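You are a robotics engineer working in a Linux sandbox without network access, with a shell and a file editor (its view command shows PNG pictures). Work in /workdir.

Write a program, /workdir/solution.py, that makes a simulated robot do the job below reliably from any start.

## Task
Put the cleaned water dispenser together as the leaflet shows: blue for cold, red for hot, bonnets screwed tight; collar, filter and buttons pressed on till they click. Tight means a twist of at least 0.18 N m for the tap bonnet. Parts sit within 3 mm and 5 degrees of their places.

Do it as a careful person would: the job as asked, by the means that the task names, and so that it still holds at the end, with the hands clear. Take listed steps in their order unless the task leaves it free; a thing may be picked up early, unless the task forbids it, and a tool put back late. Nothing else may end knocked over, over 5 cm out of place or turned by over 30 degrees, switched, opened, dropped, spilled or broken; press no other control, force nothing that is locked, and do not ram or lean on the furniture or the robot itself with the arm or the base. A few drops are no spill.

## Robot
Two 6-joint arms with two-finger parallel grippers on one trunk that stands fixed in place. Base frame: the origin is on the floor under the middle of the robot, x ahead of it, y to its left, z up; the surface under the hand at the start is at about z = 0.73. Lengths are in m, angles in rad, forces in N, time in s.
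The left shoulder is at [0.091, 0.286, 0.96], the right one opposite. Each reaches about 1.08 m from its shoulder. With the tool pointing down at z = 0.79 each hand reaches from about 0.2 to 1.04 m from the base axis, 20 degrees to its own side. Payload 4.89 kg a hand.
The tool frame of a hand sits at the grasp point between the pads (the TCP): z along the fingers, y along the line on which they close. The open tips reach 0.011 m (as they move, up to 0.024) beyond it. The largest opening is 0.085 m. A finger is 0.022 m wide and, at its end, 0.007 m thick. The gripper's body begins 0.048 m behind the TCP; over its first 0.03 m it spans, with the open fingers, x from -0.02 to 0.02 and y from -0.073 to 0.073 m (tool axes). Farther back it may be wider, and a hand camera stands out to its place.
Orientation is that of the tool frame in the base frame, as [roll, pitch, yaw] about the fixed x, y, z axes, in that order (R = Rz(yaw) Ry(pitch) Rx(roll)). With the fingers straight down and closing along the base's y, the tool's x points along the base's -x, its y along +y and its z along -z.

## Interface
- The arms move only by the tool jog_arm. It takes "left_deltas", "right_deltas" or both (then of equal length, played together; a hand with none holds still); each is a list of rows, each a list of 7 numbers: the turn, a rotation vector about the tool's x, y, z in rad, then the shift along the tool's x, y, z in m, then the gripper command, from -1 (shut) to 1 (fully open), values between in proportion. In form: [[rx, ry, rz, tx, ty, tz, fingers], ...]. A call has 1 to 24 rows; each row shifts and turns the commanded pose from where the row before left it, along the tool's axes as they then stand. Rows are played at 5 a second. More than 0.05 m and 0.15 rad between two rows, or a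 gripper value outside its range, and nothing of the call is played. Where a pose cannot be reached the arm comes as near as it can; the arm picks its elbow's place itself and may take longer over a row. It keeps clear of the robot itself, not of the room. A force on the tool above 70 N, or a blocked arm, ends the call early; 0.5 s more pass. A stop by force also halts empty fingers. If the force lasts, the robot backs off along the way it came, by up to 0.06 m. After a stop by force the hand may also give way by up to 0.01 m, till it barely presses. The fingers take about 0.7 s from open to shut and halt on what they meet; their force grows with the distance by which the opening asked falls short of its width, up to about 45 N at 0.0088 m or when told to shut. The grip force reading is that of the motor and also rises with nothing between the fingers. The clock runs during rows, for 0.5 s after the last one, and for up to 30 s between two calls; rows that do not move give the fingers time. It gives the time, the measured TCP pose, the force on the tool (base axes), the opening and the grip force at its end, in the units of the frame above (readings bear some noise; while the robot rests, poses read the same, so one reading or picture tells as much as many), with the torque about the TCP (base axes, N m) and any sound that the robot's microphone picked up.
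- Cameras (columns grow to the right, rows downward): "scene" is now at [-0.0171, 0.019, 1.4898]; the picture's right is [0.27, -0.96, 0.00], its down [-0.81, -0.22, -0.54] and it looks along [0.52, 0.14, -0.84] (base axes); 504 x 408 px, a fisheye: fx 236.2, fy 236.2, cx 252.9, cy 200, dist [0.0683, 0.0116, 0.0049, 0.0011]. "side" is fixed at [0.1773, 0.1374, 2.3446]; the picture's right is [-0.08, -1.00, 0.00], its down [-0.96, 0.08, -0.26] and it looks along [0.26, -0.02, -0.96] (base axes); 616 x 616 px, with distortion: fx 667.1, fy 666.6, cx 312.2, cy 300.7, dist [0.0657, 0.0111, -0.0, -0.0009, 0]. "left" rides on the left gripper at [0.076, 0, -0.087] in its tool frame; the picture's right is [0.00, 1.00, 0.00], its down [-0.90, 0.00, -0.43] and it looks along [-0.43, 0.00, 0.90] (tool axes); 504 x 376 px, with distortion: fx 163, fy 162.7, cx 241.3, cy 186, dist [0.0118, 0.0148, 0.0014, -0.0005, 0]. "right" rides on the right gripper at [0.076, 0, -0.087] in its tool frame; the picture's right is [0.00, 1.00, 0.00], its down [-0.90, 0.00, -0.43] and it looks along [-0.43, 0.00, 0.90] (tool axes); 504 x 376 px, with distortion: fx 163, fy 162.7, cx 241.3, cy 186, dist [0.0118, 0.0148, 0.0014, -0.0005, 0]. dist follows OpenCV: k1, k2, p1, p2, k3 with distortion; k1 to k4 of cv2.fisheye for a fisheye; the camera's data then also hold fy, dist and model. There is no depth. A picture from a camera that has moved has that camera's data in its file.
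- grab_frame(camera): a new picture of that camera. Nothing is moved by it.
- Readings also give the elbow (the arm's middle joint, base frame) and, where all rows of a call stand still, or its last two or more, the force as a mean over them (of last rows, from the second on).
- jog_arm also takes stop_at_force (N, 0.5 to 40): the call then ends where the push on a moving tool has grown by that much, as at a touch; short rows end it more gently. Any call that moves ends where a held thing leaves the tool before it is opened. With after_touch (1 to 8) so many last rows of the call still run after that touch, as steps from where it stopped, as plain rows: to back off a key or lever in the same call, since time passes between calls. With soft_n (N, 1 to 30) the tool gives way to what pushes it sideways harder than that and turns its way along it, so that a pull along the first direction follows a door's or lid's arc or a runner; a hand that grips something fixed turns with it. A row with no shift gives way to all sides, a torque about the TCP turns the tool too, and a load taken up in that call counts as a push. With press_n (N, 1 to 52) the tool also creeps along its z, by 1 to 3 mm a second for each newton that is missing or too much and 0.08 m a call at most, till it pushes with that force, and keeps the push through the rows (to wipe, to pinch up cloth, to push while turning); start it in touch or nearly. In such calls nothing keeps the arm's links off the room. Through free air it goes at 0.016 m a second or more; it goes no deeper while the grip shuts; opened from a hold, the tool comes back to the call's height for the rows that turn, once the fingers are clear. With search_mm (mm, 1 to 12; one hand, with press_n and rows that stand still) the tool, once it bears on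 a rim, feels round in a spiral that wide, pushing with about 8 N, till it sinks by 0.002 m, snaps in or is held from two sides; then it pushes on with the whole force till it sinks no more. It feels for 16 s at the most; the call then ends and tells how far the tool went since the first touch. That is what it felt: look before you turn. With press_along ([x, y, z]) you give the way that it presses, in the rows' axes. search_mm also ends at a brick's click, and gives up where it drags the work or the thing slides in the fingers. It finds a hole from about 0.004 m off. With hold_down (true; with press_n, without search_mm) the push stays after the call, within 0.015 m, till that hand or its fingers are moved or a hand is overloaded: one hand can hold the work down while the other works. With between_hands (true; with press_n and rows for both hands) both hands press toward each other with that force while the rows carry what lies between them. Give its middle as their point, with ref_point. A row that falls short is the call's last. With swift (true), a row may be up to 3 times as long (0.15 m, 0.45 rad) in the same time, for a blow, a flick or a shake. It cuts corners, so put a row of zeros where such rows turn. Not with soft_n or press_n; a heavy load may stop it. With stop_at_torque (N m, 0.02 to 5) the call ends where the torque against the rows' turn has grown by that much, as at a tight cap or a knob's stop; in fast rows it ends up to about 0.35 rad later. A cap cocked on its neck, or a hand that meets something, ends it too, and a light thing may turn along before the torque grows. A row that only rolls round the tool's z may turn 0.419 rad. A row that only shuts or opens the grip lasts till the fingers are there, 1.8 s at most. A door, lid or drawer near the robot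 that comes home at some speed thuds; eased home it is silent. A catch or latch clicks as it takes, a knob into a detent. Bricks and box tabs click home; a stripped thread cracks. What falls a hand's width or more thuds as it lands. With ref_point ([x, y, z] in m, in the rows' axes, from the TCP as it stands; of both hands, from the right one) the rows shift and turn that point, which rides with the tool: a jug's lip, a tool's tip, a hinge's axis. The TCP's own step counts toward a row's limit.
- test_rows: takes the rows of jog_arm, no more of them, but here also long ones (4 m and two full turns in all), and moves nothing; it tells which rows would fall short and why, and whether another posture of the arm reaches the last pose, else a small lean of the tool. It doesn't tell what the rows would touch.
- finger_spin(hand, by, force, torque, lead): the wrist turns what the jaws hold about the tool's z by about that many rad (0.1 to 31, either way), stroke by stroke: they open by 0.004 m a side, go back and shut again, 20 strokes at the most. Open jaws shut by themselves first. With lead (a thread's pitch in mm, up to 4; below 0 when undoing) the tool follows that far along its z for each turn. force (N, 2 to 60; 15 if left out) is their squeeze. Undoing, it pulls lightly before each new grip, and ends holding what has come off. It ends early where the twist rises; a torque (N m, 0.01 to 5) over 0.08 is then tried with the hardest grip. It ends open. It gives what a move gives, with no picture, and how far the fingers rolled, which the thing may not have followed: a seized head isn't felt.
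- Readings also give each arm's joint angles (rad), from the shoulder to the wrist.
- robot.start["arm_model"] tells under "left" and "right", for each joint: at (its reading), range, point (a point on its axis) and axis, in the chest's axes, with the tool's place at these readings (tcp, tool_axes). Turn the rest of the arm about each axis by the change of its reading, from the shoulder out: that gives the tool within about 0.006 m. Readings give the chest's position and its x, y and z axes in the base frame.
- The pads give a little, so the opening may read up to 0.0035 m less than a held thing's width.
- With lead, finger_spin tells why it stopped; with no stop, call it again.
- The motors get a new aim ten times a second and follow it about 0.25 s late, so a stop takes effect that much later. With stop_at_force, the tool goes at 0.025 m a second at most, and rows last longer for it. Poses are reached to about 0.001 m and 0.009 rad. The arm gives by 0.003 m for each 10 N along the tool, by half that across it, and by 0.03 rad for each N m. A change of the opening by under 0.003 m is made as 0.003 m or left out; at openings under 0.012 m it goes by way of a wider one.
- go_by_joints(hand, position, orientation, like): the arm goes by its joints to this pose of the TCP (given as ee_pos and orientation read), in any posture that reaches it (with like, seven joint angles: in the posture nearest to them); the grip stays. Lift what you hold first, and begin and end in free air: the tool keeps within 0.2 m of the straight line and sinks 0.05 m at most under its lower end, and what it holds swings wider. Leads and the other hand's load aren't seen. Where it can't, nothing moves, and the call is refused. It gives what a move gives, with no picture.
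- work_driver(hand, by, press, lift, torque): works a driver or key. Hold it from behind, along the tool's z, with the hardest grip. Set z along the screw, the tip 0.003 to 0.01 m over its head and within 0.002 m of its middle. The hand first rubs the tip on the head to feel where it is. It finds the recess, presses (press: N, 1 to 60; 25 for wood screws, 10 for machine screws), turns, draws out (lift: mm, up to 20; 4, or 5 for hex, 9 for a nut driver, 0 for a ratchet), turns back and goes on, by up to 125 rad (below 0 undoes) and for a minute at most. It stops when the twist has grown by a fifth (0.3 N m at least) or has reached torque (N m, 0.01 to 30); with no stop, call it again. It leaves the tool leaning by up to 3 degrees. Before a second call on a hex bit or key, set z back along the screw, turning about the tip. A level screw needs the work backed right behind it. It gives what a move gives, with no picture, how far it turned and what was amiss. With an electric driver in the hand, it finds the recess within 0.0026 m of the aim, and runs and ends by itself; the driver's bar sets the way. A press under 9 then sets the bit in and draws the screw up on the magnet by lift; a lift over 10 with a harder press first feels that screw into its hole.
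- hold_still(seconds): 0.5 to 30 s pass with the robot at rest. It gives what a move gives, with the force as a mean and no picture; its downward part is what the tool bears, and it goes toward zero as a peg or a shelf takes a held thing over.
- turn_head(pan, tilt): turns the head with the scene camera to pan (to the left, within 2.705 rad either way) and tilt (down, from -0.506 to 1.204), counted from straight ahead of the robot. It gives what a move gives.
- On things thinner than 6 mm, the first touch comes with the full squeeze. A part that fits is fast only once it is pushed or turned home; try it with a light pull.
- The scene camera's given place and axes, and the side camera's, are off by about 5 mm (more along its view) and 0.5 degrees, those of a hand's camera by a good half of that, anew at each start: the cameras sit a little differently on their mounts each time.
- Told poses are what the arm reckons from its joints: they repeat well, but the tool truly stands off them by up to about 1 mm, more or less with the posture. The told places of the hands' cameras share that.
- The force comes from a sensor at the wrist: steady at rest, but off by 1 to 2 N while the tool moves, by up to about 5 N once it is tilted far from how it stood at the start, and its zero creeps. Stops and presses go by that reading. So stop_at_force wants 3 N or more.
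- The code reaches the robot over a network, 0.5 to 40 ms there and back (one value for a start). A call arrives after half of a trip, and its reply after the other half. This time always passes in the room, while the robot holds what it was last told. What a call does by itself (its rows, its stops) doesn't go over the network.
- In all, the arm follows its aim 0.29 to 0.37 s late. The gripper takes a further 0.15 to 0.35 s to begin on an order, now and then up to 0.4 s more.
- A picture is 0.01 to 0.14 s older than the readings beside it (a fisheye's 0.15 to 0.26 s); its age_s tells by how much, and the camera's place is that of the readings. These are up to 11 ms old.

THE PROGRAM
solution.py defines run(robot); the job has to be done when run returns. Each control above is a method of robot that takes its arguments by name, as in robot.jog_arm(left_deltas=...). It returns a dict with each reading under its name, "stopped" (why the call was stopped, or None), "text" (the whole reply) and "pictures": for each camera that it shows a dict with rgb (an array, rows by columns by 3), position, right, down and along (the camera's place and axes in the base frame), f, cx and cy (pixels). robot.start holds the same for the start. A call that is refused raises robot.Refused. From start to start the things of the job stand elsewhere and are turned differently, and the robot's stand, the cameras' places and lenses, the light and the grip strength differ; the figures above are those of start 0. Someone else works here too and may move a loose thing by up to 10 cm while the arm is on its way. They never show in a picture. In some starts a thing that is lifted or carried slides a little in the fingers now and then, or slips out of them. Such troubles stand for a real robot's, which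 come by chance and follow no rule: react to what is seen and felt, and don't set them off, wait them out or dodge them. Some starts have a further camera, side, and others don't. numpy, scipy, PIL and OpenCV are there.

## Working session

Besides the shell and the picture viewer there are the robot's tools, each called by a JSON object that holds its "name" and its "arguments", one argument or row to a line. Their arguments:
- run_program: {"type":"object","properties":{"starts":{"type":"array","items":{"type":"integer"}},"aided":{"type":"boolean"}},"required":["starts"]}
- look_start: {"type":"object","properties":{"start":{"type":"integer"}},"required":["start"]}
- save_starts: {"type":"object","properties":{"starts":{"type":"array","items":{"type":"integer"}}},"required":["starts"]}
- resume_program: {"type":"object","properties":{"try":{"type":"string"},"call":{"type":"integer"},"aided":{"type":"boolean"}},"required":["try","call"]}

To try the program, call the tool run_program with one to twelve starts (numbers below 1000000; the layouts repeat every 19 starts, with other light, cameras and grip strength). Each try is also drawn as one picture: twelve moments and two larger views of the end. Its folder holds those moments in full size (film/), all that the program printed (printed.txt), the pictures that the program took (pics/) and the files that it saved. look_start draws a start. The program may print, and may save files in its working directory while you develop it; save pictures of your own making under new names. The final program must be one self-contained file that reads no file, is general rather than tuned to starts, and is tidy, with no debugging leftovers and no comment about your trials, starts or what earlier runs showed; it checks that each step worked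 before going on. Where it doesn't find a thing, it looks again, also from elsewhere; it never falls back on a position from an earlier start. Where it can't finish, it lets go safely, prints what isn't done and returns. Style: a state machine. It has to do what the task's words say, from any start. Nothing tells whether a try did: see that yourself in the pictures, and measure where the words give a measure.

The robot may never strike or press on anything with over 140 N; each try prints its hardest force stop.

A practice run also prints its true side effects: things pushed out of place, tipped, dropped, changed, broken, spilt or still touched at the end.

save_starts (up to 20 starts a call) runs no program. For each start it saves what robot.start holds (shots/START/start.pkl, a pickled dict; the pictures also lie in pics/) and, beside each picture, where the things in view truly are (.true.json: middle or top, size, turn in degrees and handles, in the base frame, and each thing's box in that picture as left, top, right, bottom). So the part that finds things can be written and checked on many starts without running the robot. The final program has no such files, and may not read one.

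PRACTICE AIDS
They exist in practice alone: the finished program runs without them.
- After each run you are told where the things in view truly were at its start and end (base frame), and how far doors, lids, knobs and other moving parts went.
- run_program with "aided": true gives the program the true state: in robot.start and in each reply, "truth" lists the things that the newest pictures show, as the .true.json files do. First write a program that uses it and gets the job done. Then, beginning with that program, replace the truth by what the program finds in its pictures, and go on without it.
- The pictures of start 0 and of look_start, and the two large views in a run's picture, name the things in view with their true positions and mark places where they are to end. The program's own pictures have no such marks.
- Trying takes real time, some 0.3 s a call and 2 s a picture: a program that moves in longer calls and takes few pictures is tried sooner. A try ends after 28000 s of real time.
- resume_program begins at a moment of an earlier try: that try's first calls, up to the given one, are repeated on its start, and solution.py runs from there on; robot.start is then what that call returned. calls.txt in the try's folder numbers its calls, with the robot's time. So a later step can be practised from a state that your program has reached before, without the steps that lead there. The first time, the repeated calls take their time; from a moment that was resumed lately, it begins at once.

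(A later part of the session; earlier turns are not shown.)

```bash
cd /workdir; ls; wc -l src/*.py dev/*.py; cat src/a_head.py src/b_shapes.py
```

```text
dev
pics
runs
shots
solution.py
src
start0
tmp
    22 src/a_head.py
   257 src/b_shapes.py
   130 src/c_arm.py
   277 src/d_plan.py
   122 src/e_motion.py
   167 src/f1_view.py
    74 src/f2_sight.py
   285 src/g_job.py
    55 dev/ba0.py
     6 dev/build.py
    11 dev/lay.py
    25 dev/m1.py
    11 dev/m2.py
    10 dev/m3.py
    22 dev/m4.py
    11 dev/m5.py
    11 dev/m6.py
    15 dev/mont.py
    46 dev/offline.py
    11 dev/pm.py
  1334 dev/sol.py
    29 dev/t_collect.py
    40 dev/t_lib.py
    25 dev/t_pan.py
    17 dev/t_rec.py
     8 dev/t_resume.py
    80 dev/t_truth.py
    35 dev/vis0.py
    18 dev/vlib.py
    67 dev/x_lib.py
  3221 total
"""Assembles the desk water dispenser in the order of its leaflet.

The hand cameras find the dispenser, the parts and whatever else stands on the table. A model of
both arms is used to choose grasps and ways that touch nothing. A state machine then takes part
after part: look, pick, carry, align, insert, fasten, check. Units are m, rad, N and N m.
"""
import functools
from collections import namedtuple
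from dataclasses import dataclass, field

import cv2
import numpy as np
from scipy import ndimage
from scipy.optimize import least_squares
from scipy.spatial.transform import Rotation

PI = np.pi
UP = np.array([0.0, 0.0, 1.0])


class Trouble(Exception):
    """A step did not go as it should."""


# ------------------------------------------------------------------------------------------------
# Shapes of the things
# ------------------------------------------------------------------------------------------------

def wrap(angle):
    return (angle + PI) % (2 * PI) - PI


def turn(vector):
    return Rotation.from_rotvec(vector).as_matrix()


def turn_z(angle):
    c, s = np.cos(angle), np.sin(angle)
    return np.array([[c, -s, 0.0], [s, c, 0.0], [0.0, 0.0, 1.0]])


def length(vectors):
    return np.linalg.norm(vectors, axis=-1)


class Frame:
    """A place and three axes (the columns of `axes`)."""

    def __init__(self, origin, axes):
        self.origin, self.axes = np.array(origin, float), np.array(axes, float)

    @classmethod
    def level(cls, x, y, z, yaw=0.0):
        return cls((x, y, z), turn_z(yaw))

    @property
    def yaw(self):
        return np.arctan2(-self.axes[0, 1], self.axes[1, 1])

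    @property
    def tilt(self):
        return np.arccos(np.clip(self.axes[2, 2], -1, 1))

    def outer(self, points):
        return np.asarray(points) @ self.axes.T + self.origin

    def inner(self, points):
        return (np.asarray(points) - self.origin) @ self.axes

    def inverse(self):
        return Frame(-self.origin @ self.axes, self.axes.T)

    def __matmul__(self, other):
        return Frame(self.outer(other.origin), self.axes @ other.axes)


@dataclass(frozen=True)
class Solid:
    """An upright rounded box: a rectangle of half sides dx, dy about (x, y), widened by radius."""
    z0: float
    z1: float
    radius: float
    dx: float = 0.0
    dy: float = 0.0
    x: float = 0.0
    y: float = 0.0
    taper: float = 0.0

    def distance(self, points):
        u = np.abs(points[:, 0] - self.x) - self.dx
        v = np.abs(points[:, 1] - self.y) - self.dy
        side = np.hypot(np.maximum(u, 0), np.maximum(v, 0)) + np.minimum(np.maximum(u, v), 0) - self.radius
        lid = np.maximum(self.z0 - points[:, 2], points[:, 2] - self.z1)
        return np.hypot(np.maximum(side, 0), np.maximum(lid, 0)) + np.minimum(np.maximum(side, lid), 0)

    def corners(self):
        """Points round the bottom and top rims; the solid is their convex hull."""
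        angle = (np.arange(32) + 0.5) * PI / 16
        way = np.c_[np.cos(angle), np.sin(angle)]
        core = np.sign(way) * (self.dx, self.dy) + (self.x, self.y)
        return np.vstack([np.c_[core + way * radius, np.full(32, z)]
                          for radius, z in ((self.radius - self.taper, self.z0), (self.radius, self.z1))])


@dataclass(frozen=True)
class Kind:
    """A sort of part, standing on its foot. The fingers take it `width` wide, their tips at `tips`.

    Once it has fallen over, it rests at one of the `tilts` (in degrees).
    """
    name: str
    solids: tuple
    width: float
    tips: float
    tilts: tuple = ()
    oblong: bool = False

    @property
    def height(self):
        return max(s.z1 for s in self.solids)

    @property
    def radius(self):
        return max(np.hypot(s.dx, s.dy) + s.radius for s in self.solids)

    def resting(self, x, y, table, yaw=0.0, tilt=0.0):
        """The frame of the part as it rests on the table with its middle over x, y."""
        axes = turn_z(yaw) @ turn((0, tilt, 0))
        lowest = min((solid.corners @ axes[2]).min() for solid in self.solids)
        return Frame((*((x, y) - axes[:2, 2] * self.height / 2), table - lowest), axes)


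BAFFLE = Kind("baffle", (Solid(0, .031, .013), Solid(.031, .034, .05), Solid(.034, .052, .007)), .014, .037, (40, 157))
COLLAR = Kind("collar", (Solid(0, .018, .0515, taper=.0065), Solid(.018, .03, .062), Solid(.03, .056, .010)),
              .020, .034)
FILTER = Kind("filter", (Solid(0, .026, .012),), .024, .007, (90, 180))
VALVE = Kind("valve", (Solid(0, .012, .009), Solid(.012, .058, .0035)), .007, .040, (97,))
SPRING = Kind("spring", (Solid(0, .024, .007),), .014, .012, (90,))
BONNET = Kind("bonnet", (Solid(0, .020, .018),), .036, .004, (90, 180))
BUTTON = Kind("button", (Solid(0, .016, .012),), .024, .003, (90, 180))
PAN = Kind("pan", (Solid(0, .024, .003, .026, .072),), .058, .008, oblong=True)
GRILLE = Kind("grille", (Solid(0, .009, .0005, .0245, .07), Solid(.009, .023, .007)), .014, .011, oblong=True)

# The dispenser's frame lies on the table under the middle of its body, x toward the taps.
BODY = Solid(0, .205, .017, .078, .078)
TANK = Solid(.125, .4, .052, x=-.002)
NIPPLE = Solid(.205, .215, .005, x=.070, y=.072)
TAP_X, COLD_Y, HOT_Y, TAP_TOP = .145, -.035, .035, .165
FITTINGS = (NIPPLE, Solid(0, .004, 0, .045, .081, x=.14), Solid(0, .02, 0, .01, .081, x=.1055),
            *(Solid(0, .02, 0, .0405, .0025, x=.1355, y=y) for y in (-.0785, .0785)),
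            *(solid for y in (COLD_Y, HOT_Y) for solid in (
                Solid(.125, TAP_TOP, .0135, x=TAP_X, y=y), Solid(.105, .125, .008, x=TAP_X, y=y),
                Solid(.128, .150, 0, .02, .010, x=.115, y=y))))

# A step puts a part's foot at `seat` in the dispenser's frame. On its way down, the foot can first meet
# something at the height `meet`. The way down ends at `short` from the seat, and `fastening` does the rest.
Step = namedtuple("Step", "label kind colour seat meet short fastening")
STEPS = (
    Step("baffle", BAFFLE, "blue", (TANK.x, 0, .130), .205, (0, 0, 0), "rest"),
    Step("collar", COLLAR, "grey", (TANK.x, 0, .187), .205, (0, 0, .001), "press"),
    Step("filter", FILTER, "green", (NIPPLE.x, NIPPLE.y, .205), .215, (0, 0, .001), "press"),
    Step("cold valve", VALVE, "blue", (TAP_X, COLD_Y, .132), .165, (0, 0, 0), "rest"),
    Step("hot valve", VALVE, "red", (TAP_X, HOT_Y, .132), .165, (0, 0, 0), "rest"),
    Step("cold spring", SPRING, "grey", (TAP_X, COLD_Y, .146), .190, (0, 0, .009), "rest"),
    Step("hot spring", SPRING, "grey", (TAP_X, HOT_Y, .146), .190, (0, 0, .009), "rest"),
    Step("cold bonnet", BONNET, "dark", (TAP_X, COLD_Y, .1545), .190, (0, 0, .0045), "screw"),
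    Step("hot bonnet", BONNET, "dark", (TAP_X, HOT_Y, .1545), .190, (0, 0, .0045), "screw"),
    Step("cold button", BUTTON, "blue", (TAP_X, COLD_Y, .181), .190, (0, 0, .001), "press"),
    Step("hot button", BUTTON, "red", (TAP_X, HOT_Y, .181), .190, (0, 0, .001), "press"),
    Step("drip pan", PAN, "dark", (TAP_X, 0, .004), .020, (.008, 0, 0), "slide"),
    Step("grille", GRILLE, "grey", (TAP_X, 0, .019), .028, (.014, 0, .009), "nudge"),
)


def standoff(step):
    """How far above the place of release a part is lined up."""
    return step.meet + 0.008 - step.seat[2] - step.short[2]


@dataclass(eq=False)
class Part:
    """A loose part, with the frame of its foot."""
    kind: Kind
    colour: str
    frame: Frame
    score: float = 1.0


def dispenser_distance(points):
    """Distance of points, given in the dispenser's frame, from the bare dispenser."""
    distance = np.maximum(BODY.distance(points), -TANK.distance(points))
    front = points[:, 0] > 0.02
    near = points[front]
    distance[front] = np.min([distance[front]] + [solid.distance(near) for solid in FITTINGS], axis=0)
    return distance


class Clutter:
    """Whatever else may stand on the table, as a grid of distances."""
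    CELL = 0.01
    SHAPE = (120, 190, 42)
    TALLEST = 0.27

    def __init__(self, table):
        """Till it has been looked at, all the space over the table counts as taken."""
        self.corner = np.array([0.1, -0.95, table]) + self.CELL / 2
        self.cells = np.moveaxis(np.indices(self.SHAPE), 0, -1) * self.CELL + self.corner
        self.low = self.cells[..., 2] < table + self.TALLEST
        self.fill(self.low & (self.cells[..., 0] > 0.32), self.cells[..., 0, 0] > 0.32)

    def fill(self, occupied, tabletop):
        occupied[-1, -1, 0] = True
        self.field = (ndimage.distance_transform_edt(~occupied) - 0.5) * self.CELL
        self.tabletop = ndimage.distance_transform_edt(tabletop) * self.CELL

    def distance(self, points):
        return ndimage.map_coordinates(self.field, ((points - self.corner) / self.CELL).T, order=1, mode="nearest")

    def inland(self, xy):
        """How far within the table's edge these places lie."""
        cells = (np.atleast_2d(xy)[:, :2] - self.corner[:2]) / self.CELL
        return ndimage.map_coordinates(self.tabletop, cells.T, order=1, mode="nearest")


@dataclass
class World:
    """All that is known of the table and the things on it."""
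    table: float
    clutter: Clutter
    dispenser: Frame = None
    loose: list = field(default_factory=list)
    fitted: list = field(default_factory=list)
    sides: tuple = (-0.6, 0.6)

    def seat(self, step):
        return self.dispenser @ Frame.level(*step.seat)

    def release(self, step):
        return self.seat(step) @ Frame.level(*step.short)

    def bodies(self, without=None):
        """Kind and frame of each part, loose or fitted."""
        return ([(part.kind, part.frame) for part in self.loose if part is not without]
                + [(step.kind, self.seat(step)) for step in self.fitted])

    def from_things(self, points, without=None, horizon=0.0):
        """Distance of the points from the dispenser and the parts; exact up to `horizon`."""
        distance = np.ones(len(points))

        def nearby(frame, extent):
            offset = points - frame.origin
            return np.flatnonzero(np.einsum("ij,ij->i", offset, offset) < (extent + horizon) ** 2)

        if self.dispenser:
            i = nearby(self.dispenser, 0.25)
            distance[i] = dispenser_distance(self.dispenser.inner(points[i]))
        for kind, frame in self.bodies(without):
            i = nearby(frame, np.hypot(kind.radius, kind.height))
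            local = frame.inner(points[i])
            for solid in kind.solids if len(i) else ():
                distance[i] = np.minimum(distance[i], solid.distance(local))
        return distance

    def gaps(self, points, radii, without=None, horizon=0.06):
        """Free space round each of the spheres, up to `horizon`."""
        gap = np.minimum(points[:, 2] - self.table, np.minimum(points[:, 1] - self.sides[0], self.sides[1] - points[:, 1]))
        gap = np.minimum(gap - radii, horizon)
        low = np.flatnonzero(points[:, 2] - radii < self.table + Clutter.TALLEST + horizon)
        points, radii = points[low], radii[low]
        gap[low] = np.minimum(gap[low], np.minimum(self.clutter.distance(points),
                                                   self.from_things(points, without, radii + horizon)) - radii)
        return gap

    def in_line_of_sight(self, eye, points, without=None):
        way = (eye - points) / length(eye - points)[:, None]
        steps = np.minimum(0.004 * 1.32 ** np.arange(17), length(eye - points)[:, None])
        along = points[:, None] + steps[..., None] * way[:, None]
        return self.from_things(along.reshape(-1, 3), without).reshape(steps.shape).min(1, initial=1) > -0.0003
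```

```bash
cd /workdir; cat src/c_arm.py src/d_plan.py
```

```text
# ------------------------------------------------------------------------------------------------
# Model of the arms
# ------------------------------------------------------------------------------------------------
# A pose is [x, y, z, yaw, lean]: the jaws always close along a level line, and the tool leans about
# that line. With yaw 0 the camera is on the robot's side; a positive lean turns the camera upward.

FULL_OPENING = 0.085
PAD_HALF_WIDTH = 0.011


def tool_axes(poses):
    poses = np.asarray(poses)
    cy, sy, cl, sl = np.cos(poses[..., 3]), np.sin(poses[..., 3]), np.cos(poses[..., 4]), np.sin(poses[..., 4])
    return np.stack([np.stack([-cl * cy, -cl * sy, sl], -1), np.stack([-sy, cy, 0 * cy], -1),
                     np.stack([-sl * cy, -sl * sy, -cl], -1)], -1)


def tool_frame(pose):
    return Frame(pose[:3], tool_axes(pose))


def raised(pose, height):
    return np.asarray(pose) + np.multiply.outer(height, (0, 0, 1.0, 0, 0))


def tip_depth(opening):
    """How far the fingertips reach beyond the TCP."""
    return np.sqrt(.0575 ** 2 - (opening / 2 - .0057) ** 2) - .033


def chain(a, b, count):
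    return np.linspace(np.asarray(a, float), np.asarray(b, float), count)


@functools.lru_cache(maxsize=64)
def hand_spheres(opening):
    """Rows of x, y, z, radius, slack in the tool frame. The pads' slack lets them come closer to things."""
    pad, tip = opening / 2, tip_depth(opening)
    joint = np.array([pad + .0075, tip - .0445])
    knuckle = joint + (.018, -.0065)
    swing = 0.57 - np.arcsin((pad - .0057) / .0575)
    crank = np.array([.0306 + .0318 * np.cos(swing), -.0835 + .0318 * np.sin(swing)])
    links = ((chain((pad + .0005, tip), (pad + .007, tip), 2), (-.011, .011), 0.0, .003),
             (chain((pad + .004, tip - .004), (pad + .004, tip - .036), 5), (-.007, 0, .007), .004, .003),
             (chain((pad + .007, tip - .018), knuckle, 5), (-.007, .007), .0055, .001),
             (chain(knuckle, crank, 7)[1:], (-.0075, .0075), .006, 0.0),
             (chain(crank, (.0306, -.0835), 3)[1:], (-.008, .008), .008, 0.0),
             (chain(joint, (.0132, -.0775), 5)[:-1], (-.0135, .0135), .006, 0.0))
    fingers = [(x, side * y, z, radius, slack) for line, across, radius, slack in links
               for y, z in line for x in across for side in (-1, 1)]
    body = [(0, y, -.068, .021) for y in (-.022, 0, .022)] + [(0, y, -.10, .033) for y in (-.012, .012)]
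    body += [(0, 0, -.125, .042), (0, 0, -.16, .046), (0, 0, -.20, .048), (0, 0, -.235, .05), (0, 0, -.265, .05),
             (.082, -.006, -.10, .024), (.082, .006, -.10, .024), (.055, 0, -.115, .017),
             (-.043, -.005, -.098, .02), (-.043, .005, -.098, .02), (-.043, 0, -.112, .022)]
    return np.array(fingers + [(*sphere, 0.0) for sphere in body])


def part_spheres(kind, frame):
    """Spheres round a part whose foot has this frame."""
    spheres = []
    for solid in kind.solids:
        radius = min(solid.radius + solid.dx, max((solid.z1 - solid.z0) / 2, .005))
        rims = solid.corners[32::2] if solid.radius + solid.dy > 2 * radius else np.zeros((1, 3))
        rims = rims - np.sign(rims) * radius * 0.7
        for z in np.arange(solid.z0, solid.z1, 1.5 * radius) + min(radius, (solid.z1 - solid.z0) / 2):
            for share in (1.0, 0.4) if solid.dy else (1.0,):
                spheres += [(*frame.outer((x, y * share, min(z, solid.z1))), radius * 1.2, 0.0) for x, y, _ in rims]
    return np.array(spheres)


class ArmModel:
    """Inverse kinematics and the room that the links take, for the posture with the elbow up."""

    def __init__(self, model, chest):
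        points, tcp = np.array(model["point"]), np.array(model["tcp"])
        self.base = np.array(chest) + points[0]
        self.inward = -np.sign(self.base[1])
        across = np.array(model["axis"][1])
        along = [p - across * (p @ across) for p in points - points[0]]
        self.upper, self.fore = length(along[3]), length(along[4] - along[3])
        self.offset = (points[5] - points[0]) @ across
        self.link = abs((points[6] - points[5]) @ model["axis"][5])
        self.tool = abs((tcp - points[5]) @ model["axis"][6])

    def solve(self, poses):
        """Joint angles and places for each pose, and its `ease`: the least room to a limit, in rad."""
        axes = tool_axes(poses)
        wrist = poses[:, :3] - self.tool * axes[:, :, 2]
        to = wrist - self.base
        radial = np.sqrt(np.maximum(to[:, 0] ** 2 + to[:, 1] ** 2 - self.offset ** 2, 1e-6))
        heading = np.arctan2(to[:, 1], to[:, 0]) - np.arctan2(self.offset, radial)
        ahead = np.stack([np.cos(heading), np.sin(heading), 0 * heading], -1)
        across = np.cross(UP, ahead)
        link = np.cross(axes[:, :, 2], across)
        square = length(link)
        link /= np.maximum(square, 1e-6)[:, None]
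        link_ahead = np.sum(link * ahead, -1)
        r, h = radial - self.link * link_ahead, to[:, 2] - self.link * link[:, 2]
        cosine = (r * r + h * h - self.upper ** 2 - self.fore ** 2) / (2 * self.upper * self.fore)
        bend = np.arccos(np.clip(cosine, -1, 1))
        rise = np.arctan2(r, h) - np.arctan2(self.fore * np.sin(bend), self.upper + self.fore * np.cos(bend))
        nod = rise + bend - np.arctan2(-link[:, 2], link_ahead)
        roll = np.arctan2(np.sum(link * axes[:, :, 1], -1), -np.sum(link * axes[:, :, 0], -1))
        ease = np.min([bend - 0.2, 2.6 - bend, 3.0 - np.abs(roll), square - 0.3, nod - 0.1, 3.3 - nod,
                       1.3 - np.abs(heading), 4 * (radial - 0.2)], axis=0)
        elbow = self.base + self.upper * (np.sin(rise)[:, None] * ahead + np.cos(rise)[:, None] * UP)
        return dict(ease=ease, bend=bend, yaw=heading - roll, elbow=elbow, wrist=wrist, link=link,
                    inward=self.inward * across)

    def unwound(self, poses):
        """The same poses, with the yaw that lies within the range of the last joint."""
        poses = np.array(poses, float)
        flat = poses.reshape(-1, 5)
        yaw = self.solve(flat)["yaw"]
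        flat[:, 3] = yaw + wrap(flat[:, 3] - yaw)
        return poses

    def link_spheres(self, joints):
        """Centres (poses, spheres, 3) and radii of spheres round the links."""
        inward, elbow, wrist, link = (joints[name] for name in ("inward", "elbow", "wrist", "link"))
        knee = wrist - self.link * link
        pieces = ((self.base + .138 * inward, elbow + .138 * inward, 9, .056),
                  (elbow + .15 * inward, elbow, 4, .066),
                  (elbow, knee - .127 * inward, 11, .047),
                  (knee - .145 * inward, knee, 5, .05),
                  (knee - .015 * link, wrist + .015 * link, 4, .05))
        return (np.concatenate([chain(a, b, count) for a, b, count, _ in pieces]).swapaxes(0, 1),
                np.concatenate([np.full(count, radius) for _, _, count, radius in pieces]))


# ------------------------------------------------------------------------------------------------
# Planning
# ------------------------------------------------------------------------------------------------

# How the hand holds a part: the width between the pads, the height of the tips over the foot, the lean,
# and the hand's yaw and place in the part's frame.
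Grasp = namedtuple("Grasp", "width tips lean yaw x y", defaults=[0.0, 0.0, 0.0])
# One carry: the hand takes the part at `pick` and sets it down at `place`, on the seat or on `spot`.
Carry = namedtuple("Carry", "cost side grasp pick place spot", defaults=[None])

LEAST_GAP = 0.003
YAWS = np.arange(36) * PI / 18
LEANS = np.radians([0, -10, 10, -20, 20, -30, 30, -40, 40])
STEEP_LEANS = np.radians([45, 50, 55, 60, 65, -35, -40, -45])
TRUNK = Solid(0, .82, 0, .17, .58, x=.02)


def taking_width(grasp):
    return min(grasp.width + 0.02, FULL_OPENING)


def leaving_width(grasp):
    return max(grasp.width + 0.008, 0.014)


def holding_poses(foot, yaws, grasp):
    """Poses in which the pads hold a part that stands at `foot`, one for each of the part's yaws."""
    yaws = np.asarray(yaws, float)
    poses = np.stack(np.broadcast_arrays(0.0, 0.0, 0.0, yaws + grasp.yaw, grasp.lean), -1)
    touch = np.array([-0.014 * grasp.lean, 0, tip_depth(grasp.width)])
    height = grasp.tips + (touch[0] + PAD_HALF_WIDTH * np.sign(grasp.lean)) * np.sin(grasp.lean)
    aside = (grasp.x + 1j * grasp.y) * np.exp(1j * yaws)
    poses[..., :3] = foot + np.stack([aside.real, aside.imag, height + 0 * yaws], -1) - tool_axes(poses) @ touch
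    return poses


def pressing_pose(top, yaw, lean):
    """The pose in which the lowest edge of the shut fingertips rests on this point."""
    pose = np.array([0, 0, 0, yaw, lean])
    edge = -PAD_HALF_WIDTH * np.sign(lean) if abs(lean) > 0.05 else 0.0
    pose[:3] = top - tool_axes(pose) @ (edge, 0, tip_depth(0.0))
    return pose


def part_yaws(kind, frame):
    """The yaws that a part in this frame may as well be said to have."""
    return frame.yaw + (np.array([0, PI]) if kind.oblong else YAWS)


def moving_grasps(kind):
    """Grasps from above, by the part's middle."""
    yaws = (PI / 2,) if kind is PAN else YAWS[:18:3] if kind is GRILLE else (0.0,)
    return [Grasp(kind.width, kind.tips, lean, yaw) for lean in LEANS for yaw in yaws]


def fitting_grasps(kind):
    """Pan and grille go under the taps, so they are held near one end: the pan by its front wall."""
    if not kind.oblong:
        return moving_grasps(kind)
    width, tips, x = (.0025, .010, .0277) if kind is PAN else (.05, .002, 0.0)
    return [Grasp(width, tips, lean, end * np.sign(lean) * PI / 2, x, end * y)
            for lean in STEEP_LEANS for end in (-1, 1) for y in (.045, .055)]


def span(a, b):
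    """A measure of the way between poses: about how far the parts of the hand travel."""
    step = np.asarray(b) - a
    return length(step[..., :3]) + 0.1 * np.abs(step[..., 3]) + 0.25 * np.abs(step[..., 4])


def fine_line(a, b, spacing=0.008):
    return chain(a, b, int(span(a, b) / spacing) + 2)


class Planner:
    """Chooses grasps and ways for one arm at a time, the other standing where `resting` says."""

    def __init__(self, world, arms, resting):
        self.world, self.arms, self.resting = world, arms, dict(resting)
        self.random = np.random.default_rng(0)

    def spheres(self, side, poses, hand):
        arm = self.arms[side]
        joints = arm.solve(poses)
        links, link_radii = arm.link_spheres(joints)
        centres = np.einsum("nij,mj->nmi", tool_axes(poses), hand[:, :3]) + poses[:, None, :3]
        return joints, np.concatenate([links, centres], 1), np.r_[link_radii, hand[:, 3]]

    def examine(self, side, poses, opening, load=None, without=None):
        """For each pose the least free space round the arm (negative if out of reach), and a cost."""
        poses = np.reshape(poses, (-1, 5))
        free, cost = np.full(len(poses), -1.0), np.full(len(poses), np.inf)
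        hand = hand_spheres(round(opening, 3))
        hand = hand if load is None else np.vstack([load, hand])
        able = np.flatnonzero(self.arms[side].solve(poses)["ease"] > 0)
        for batch in np.array_split(able, len(able) // 400 + 1) if len(able) else ():
            joints, centres, radii = self.spheres(side, poses[batch], hand)
            slack = np.r_[np.zeros(len(radii) - len(hand)), hand[:, 4]]
            gaps = self.world.gaps(centres.reshape(-1, 3), np.tile(radii, len(batch)), without)
            gaps = gaps.reshape(len(batch), -1) + slack
            gaps[:, :-len(hand)] -= 0.005
            free[batch] = np.minimum(gaps.min(1), self.robot_gap(side, centres, radii, len(hand)))
            weights = np.where(slack > 0.002, 0.02, radii / 0.02)
            cost[batch] = np.exp(-np.maximum(gaps, 0) / 0.006) @ weights + 1.5 * np.exp(-joints["ease"] / 0.15)
        return free, np.where(free >= LEAST_GAP, cost, np.inf)

    def robot_gap(self, side, centres, radii, hand_size):
        """Free space between an arm and the trunk, its own upper arm and the other arm."""
        def between(points, sizes, others, other_sizes):
            return (length(points[:, :, None] - others[:, None]) - sizes[:, None] - other_sizes).min((1, 2))

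        other = "left" if side == "right" else "right"
        bulky = np.vstack([hand_spheres(FULL_OPENING)[-11:], (0, 0, -.035, .075, 0)])
        _, parked, parked_radii = self.spheres(other, self.resting[other][None], bulky)
        big = np.flatnonzero(radii > 0.02)
        tool = big[big >= len(radii) - hand_size]
        trunk = TRUNK.distance(centres[:, big].reshape(-1, 3)).reshape(len(centres), -1) - radii[big]
        return np.min([trunk.min(1), between(centres[:, big[::2]], radii[big[::2]], parked, parked_radii) - 0.03,
                       between(centres[:, tool], radii[tool], centres[:, :9:2], radii[:9:2]) - 0.03], axis=0)

    def descent_cost(self, side, poses, height, opening, without=None):
        """The cost of coming straight down by `height` onto each of the poses."""
        _, cost = self.examine(side, poses, opening, without=without)
        for lift in np.linspace(0, height, int(height / 0.015) + 2)[:0:-1]:
            able = np.isfinite(cost)
            cost[able] = np.maximum(cost[able], self.examine(side, raised(poses[able], lift), opening, None, without)[1])
        return cost

    def table_option(self, side, part, frame, grasp):
        """Cost and pose of the best way to hold the part where it stands on the table in this frame."""
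        poses = holding_poses(frame.origin, part_yaws(part.kind, frame), grasp)
        cost = self.descent_cost(side, poses, 0.06, taking_width(grasp), part)
        cost += 0.1 * (1 - np.cos(poses[:, 3]))
        return cost.min(), self.arms[side].unwound(poses[cost.argmin()])

    def seat_option(self, side, step, part, grasp):
        """Cost and pose of the best way to hold the part on its seat, the camera facing the front panel."""
        frame = self.world.release(step)
        poses = holding_poses(frame.origin, part_yaws(step.kind, frame), grasp)
        cost = self.descent_cost(side, poses, standoff(step), leaving_width(grasp), part)
        if step.kind is BONNET:
            cost += 3.0 / np.maximum(self.stroke_room(side, poses, part), 1e-9) * (cost.min() < np.inf)
        cost += 0.0 if step.kind.oblong else 0.4 * (1 + np.cos(poses[:, 3] - self.world.dispenser.yaw))
        return cost.min(), self.arms[side].unwound(poses[cost.argmin()])

    def stroke_room(self, side, poses, without=None):
        """From each of a full circle of poses round a bonnet, by how many of them the hand can turn clockwise."""
        able = self.examine(side, poses, leaving_width(BONNET), without=without)[0] >= LEAST_GAP
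        able &= self.arms[side].solve(poses)["ease"] > 0.02
        return np.cumprod([np.roll(able, k) for k in range(13)], axis=0)[1:].sum(0)

    def carries(self, step, parts):
        """Ways to fit one of the parts, best first: directly, or by first setting it down elsewhere."""
        part = parts[0]
        fits = sorted(((cost + 2.5 * abs(grasp.lean) * (not step.kind.oblong), side, grasp, pose)
                       for side in self.arms for grasp in fitting_grasps(step.kind)
                       for cost, pose in [self.seat_option(side, step, part, grasp)] if cost < 1e3),
                      key=lambda fit: fit[0])
        direct = []
        for cost, side, grasp, place in fits:
            if direct and cost > min(carry.cost for carry, _ in direct) + 0.3:
                break
            for part in parts:
                more, pick = self.table_option(side, part, part.frame, grasp)
                if more < np.inf:
                    direct.append((Carry(cost + more, side, grasp, pick, place), part))
        direct.sort(key=lambda option: option[0].cost)
        good = [option for option in direct if option[0].cost < fits[0][0] + 3.5]
        yield from good
        for part in parts:
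            yield from ((carry, part) for carry in self.handovers(part, fits[:1] + fits[1:12:5]))
        yield from direct[len(good):]

    def free_spots(self, part):
        """Places on the table with room for the part, the roomiest first."""
        xy = np.mgrid[0.3:0.95:0.05, -0.55:0.56:0.05].reshape(2, -1).T
        points = np.c_[xy, np.full(len(xy), self.world.table + 0.1)]
        room = np.min([self.world.gaps(points + height * UP, np.zeros(len(xy)), part, 0.3)
                       for height in (0.0, 0.1)], axis=0)
        for kind, frame in self.world.bodies(part):
            room = np.minimum(room, length(xy - frame.origin[:2]) - kind.radius + 0.03)
        room = np.minimum(room, self.world.clutter.inland(xy) + 0.02) - part.kind.radius
        fit = (room > 0.02) & (self.world.dispenser.inner(points)[:, :2] ** 2 @ (1, 1) > (0.2 + part.kind.radius) ** 2)
        order = np.argsort(0.1 * length(xy - self.world.dispenser.origin[:2]) - room)
        return [np.r_[xy[i], self.world.table] for i in order if fit[i]]

    def handovers(self, part, fits):
        """Carries to a spot from which one of the `fits` can take the part."""
        kind = part.kind
        takes = sorted(((cost + 2.5 * abs(grasp.lean), side, grasp, pose)
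                        for side in self.arms for grasp in moving_grasps(kind)
                        for cost, pose in [self.table_option(side, part, part.frame, grasp)] if cost < np.inf),
                       key=lambda take: take[0])
        spots = self.free_spots(part)
        for _, next_side, next_grasp, _ in fits:
            found = []
            for spot in spots:
                frames = [Frame.level(*spot, yaw) for yaw in (YAWS[:18:3] if kind.oblong else (0,))]
                onward = [self.table_option(next_side, part, frame, next_grasp)[0] for frame in frames]
                frame = frames[int(np.argmin(onward))]
                for cost, side, grasp, pick in takes[:8] if min(onward) < 2 else ():
                    more, place = self.table_option(side, part, frame, grasp)
                    if more < 2:
                        found.append(Carry(cost + more + min(onward), side, grasp, pick, place, frame))
                        break
                if len(found) == 6:
                    break
            yield from sorted(found, key=lambda carry: carry.cost)[:2]

    def nudges(self, contact, travel):
        """Side and first pose, best first, for shut fingers to push `contact` toward the dispenser's body."""
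        front, options = self.world.dispenser.axes[:, 0], []
        pads = hand_spheres(0.0)[:, :4]
        for side, arm in self.arms.items():
            poses = np.vstack([holding_poses(contact, YAWS, Grasp(0, 0, lean)) for lean in STEEP_LEANS])
            centres = np.einsum("nij,mj->nmi", tool_axes(poses), pads[:, :3]) + poses[:, None, :3] - contact
            lead = np.where(centres[..., 2] - pads[:, 3] < 0.007, pads[:, 3] - centres @ front, -1.0)
            first = centres[np.arange(len(poses)), lead.argmax(1)] * (1, 1, 0)
            poses[:, :3] += np.outer(lead.max(1), front) - first + np.outer(first @ front, front)
            for aside in (0.0, -0.015, 0.015, -0.03, 0.03):
                moved = poses + np.r_[aside * self.world.dispenser.axes[:, 1], 0, 0]
                cost = self.descent_cost(side, moved, 0.02, 0.0) + 60 * abs(aside)
                cost += self.examine(side, moved - np.r_[travel * front, 0, 0], 0.0)[1]
                options += [(cost[i], side, arm.unwound(moved[i])) for i in np.argsort(cost)[:2] if cost[i] < np.inf]
        return [(side, pose) for _, side, pose in sorted(options, key=lambda option: option[0])]

    def route(self, side, start, goal, opening, load=None, without=None):
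        """Waypoints from start to goal that touch nothing: up, across and down if that can be done."""
        start, goal = self.arms[side].unwound([start, goal])
        ends = self.examine(side, [start, goal], opening, load, without)[0] - 0.001
        if ends[1] < 0:
            return None

        def clear(a, b, margin):
            line = fine_line(a, b)
            needed = np.minimum(margin, np.minimum(ends[0] + 0.2 * span(start, line), ends[1] + 0.2 * span(goal, line)))
            return all(np.all(self.examine(side, line[part], opening, load, without)[0] >= needed[part])
                       for part in (slice(2, None, 6), slice(None)))

        if span(start, goal) < 0.05 and clear(start, goal, 0.008):
            return [goal]
        lowest = max(start[2], goal[2], self.world.table + 0.14)
        for margin in (0.025, 0.012):
            for height in lowest + np.arange(0, 0.3, 0.03):
                way = [start, raised(start, height - start[2]), raised(goal, height - goal[2]), goal]
                if all(clear(way[k], way[k + 1], margin) for k in (1, 0, 2)):
                    return way[1:]
        for margin in (0.015, 0.008):
            way = self.explore(start, goal, functools.partial(clear, margin=margin))
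            if way:
                return way[1:]
        return None

    def explore(self, start, goal, clear):
        """Grows a tree of straight moves from each end till they meet, and shortens the way."""
        low = np.minimum(start, goal) - (0.2, 0.2, 0.0, 0.4, 0.0)
        high = np.maximum(start, goal) + (0.2, 0.2, 0.3, 0.4, 0.0)
        trees = [[start]], [[goal]]
        for count in range(500):
            grown, other = trees if count % 2 else trees[::-1]
            aim = self.random.uniform(low, high)
            branch = min(grown, key=lambda way: span(way[-1], aim))
            tip = branch[-1] + (aim - branch[-1]) * min(1.0, self.random.uniform(0.03, 0.15) / span(branch[-1], aim))
            if not clear(branch[-1], tip):
                continue
            grown.append(branch + [tip])
            meeting = min(other, key=lambda way: span(way[-1], tip))
            if clear(tip, meeting[-1]):
                way = grown[-1] + meeting[::-1]
                way, short = (way if grown is trees[0] else way[::-1]), [start]
                while len(way) > 1:
                    way = way[next(k for k in range(len(way) - 1, 0, -1) if k == 1 or clear(way[0], way[k])):]
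                    short.append(way[0])
                return short
        return None
```

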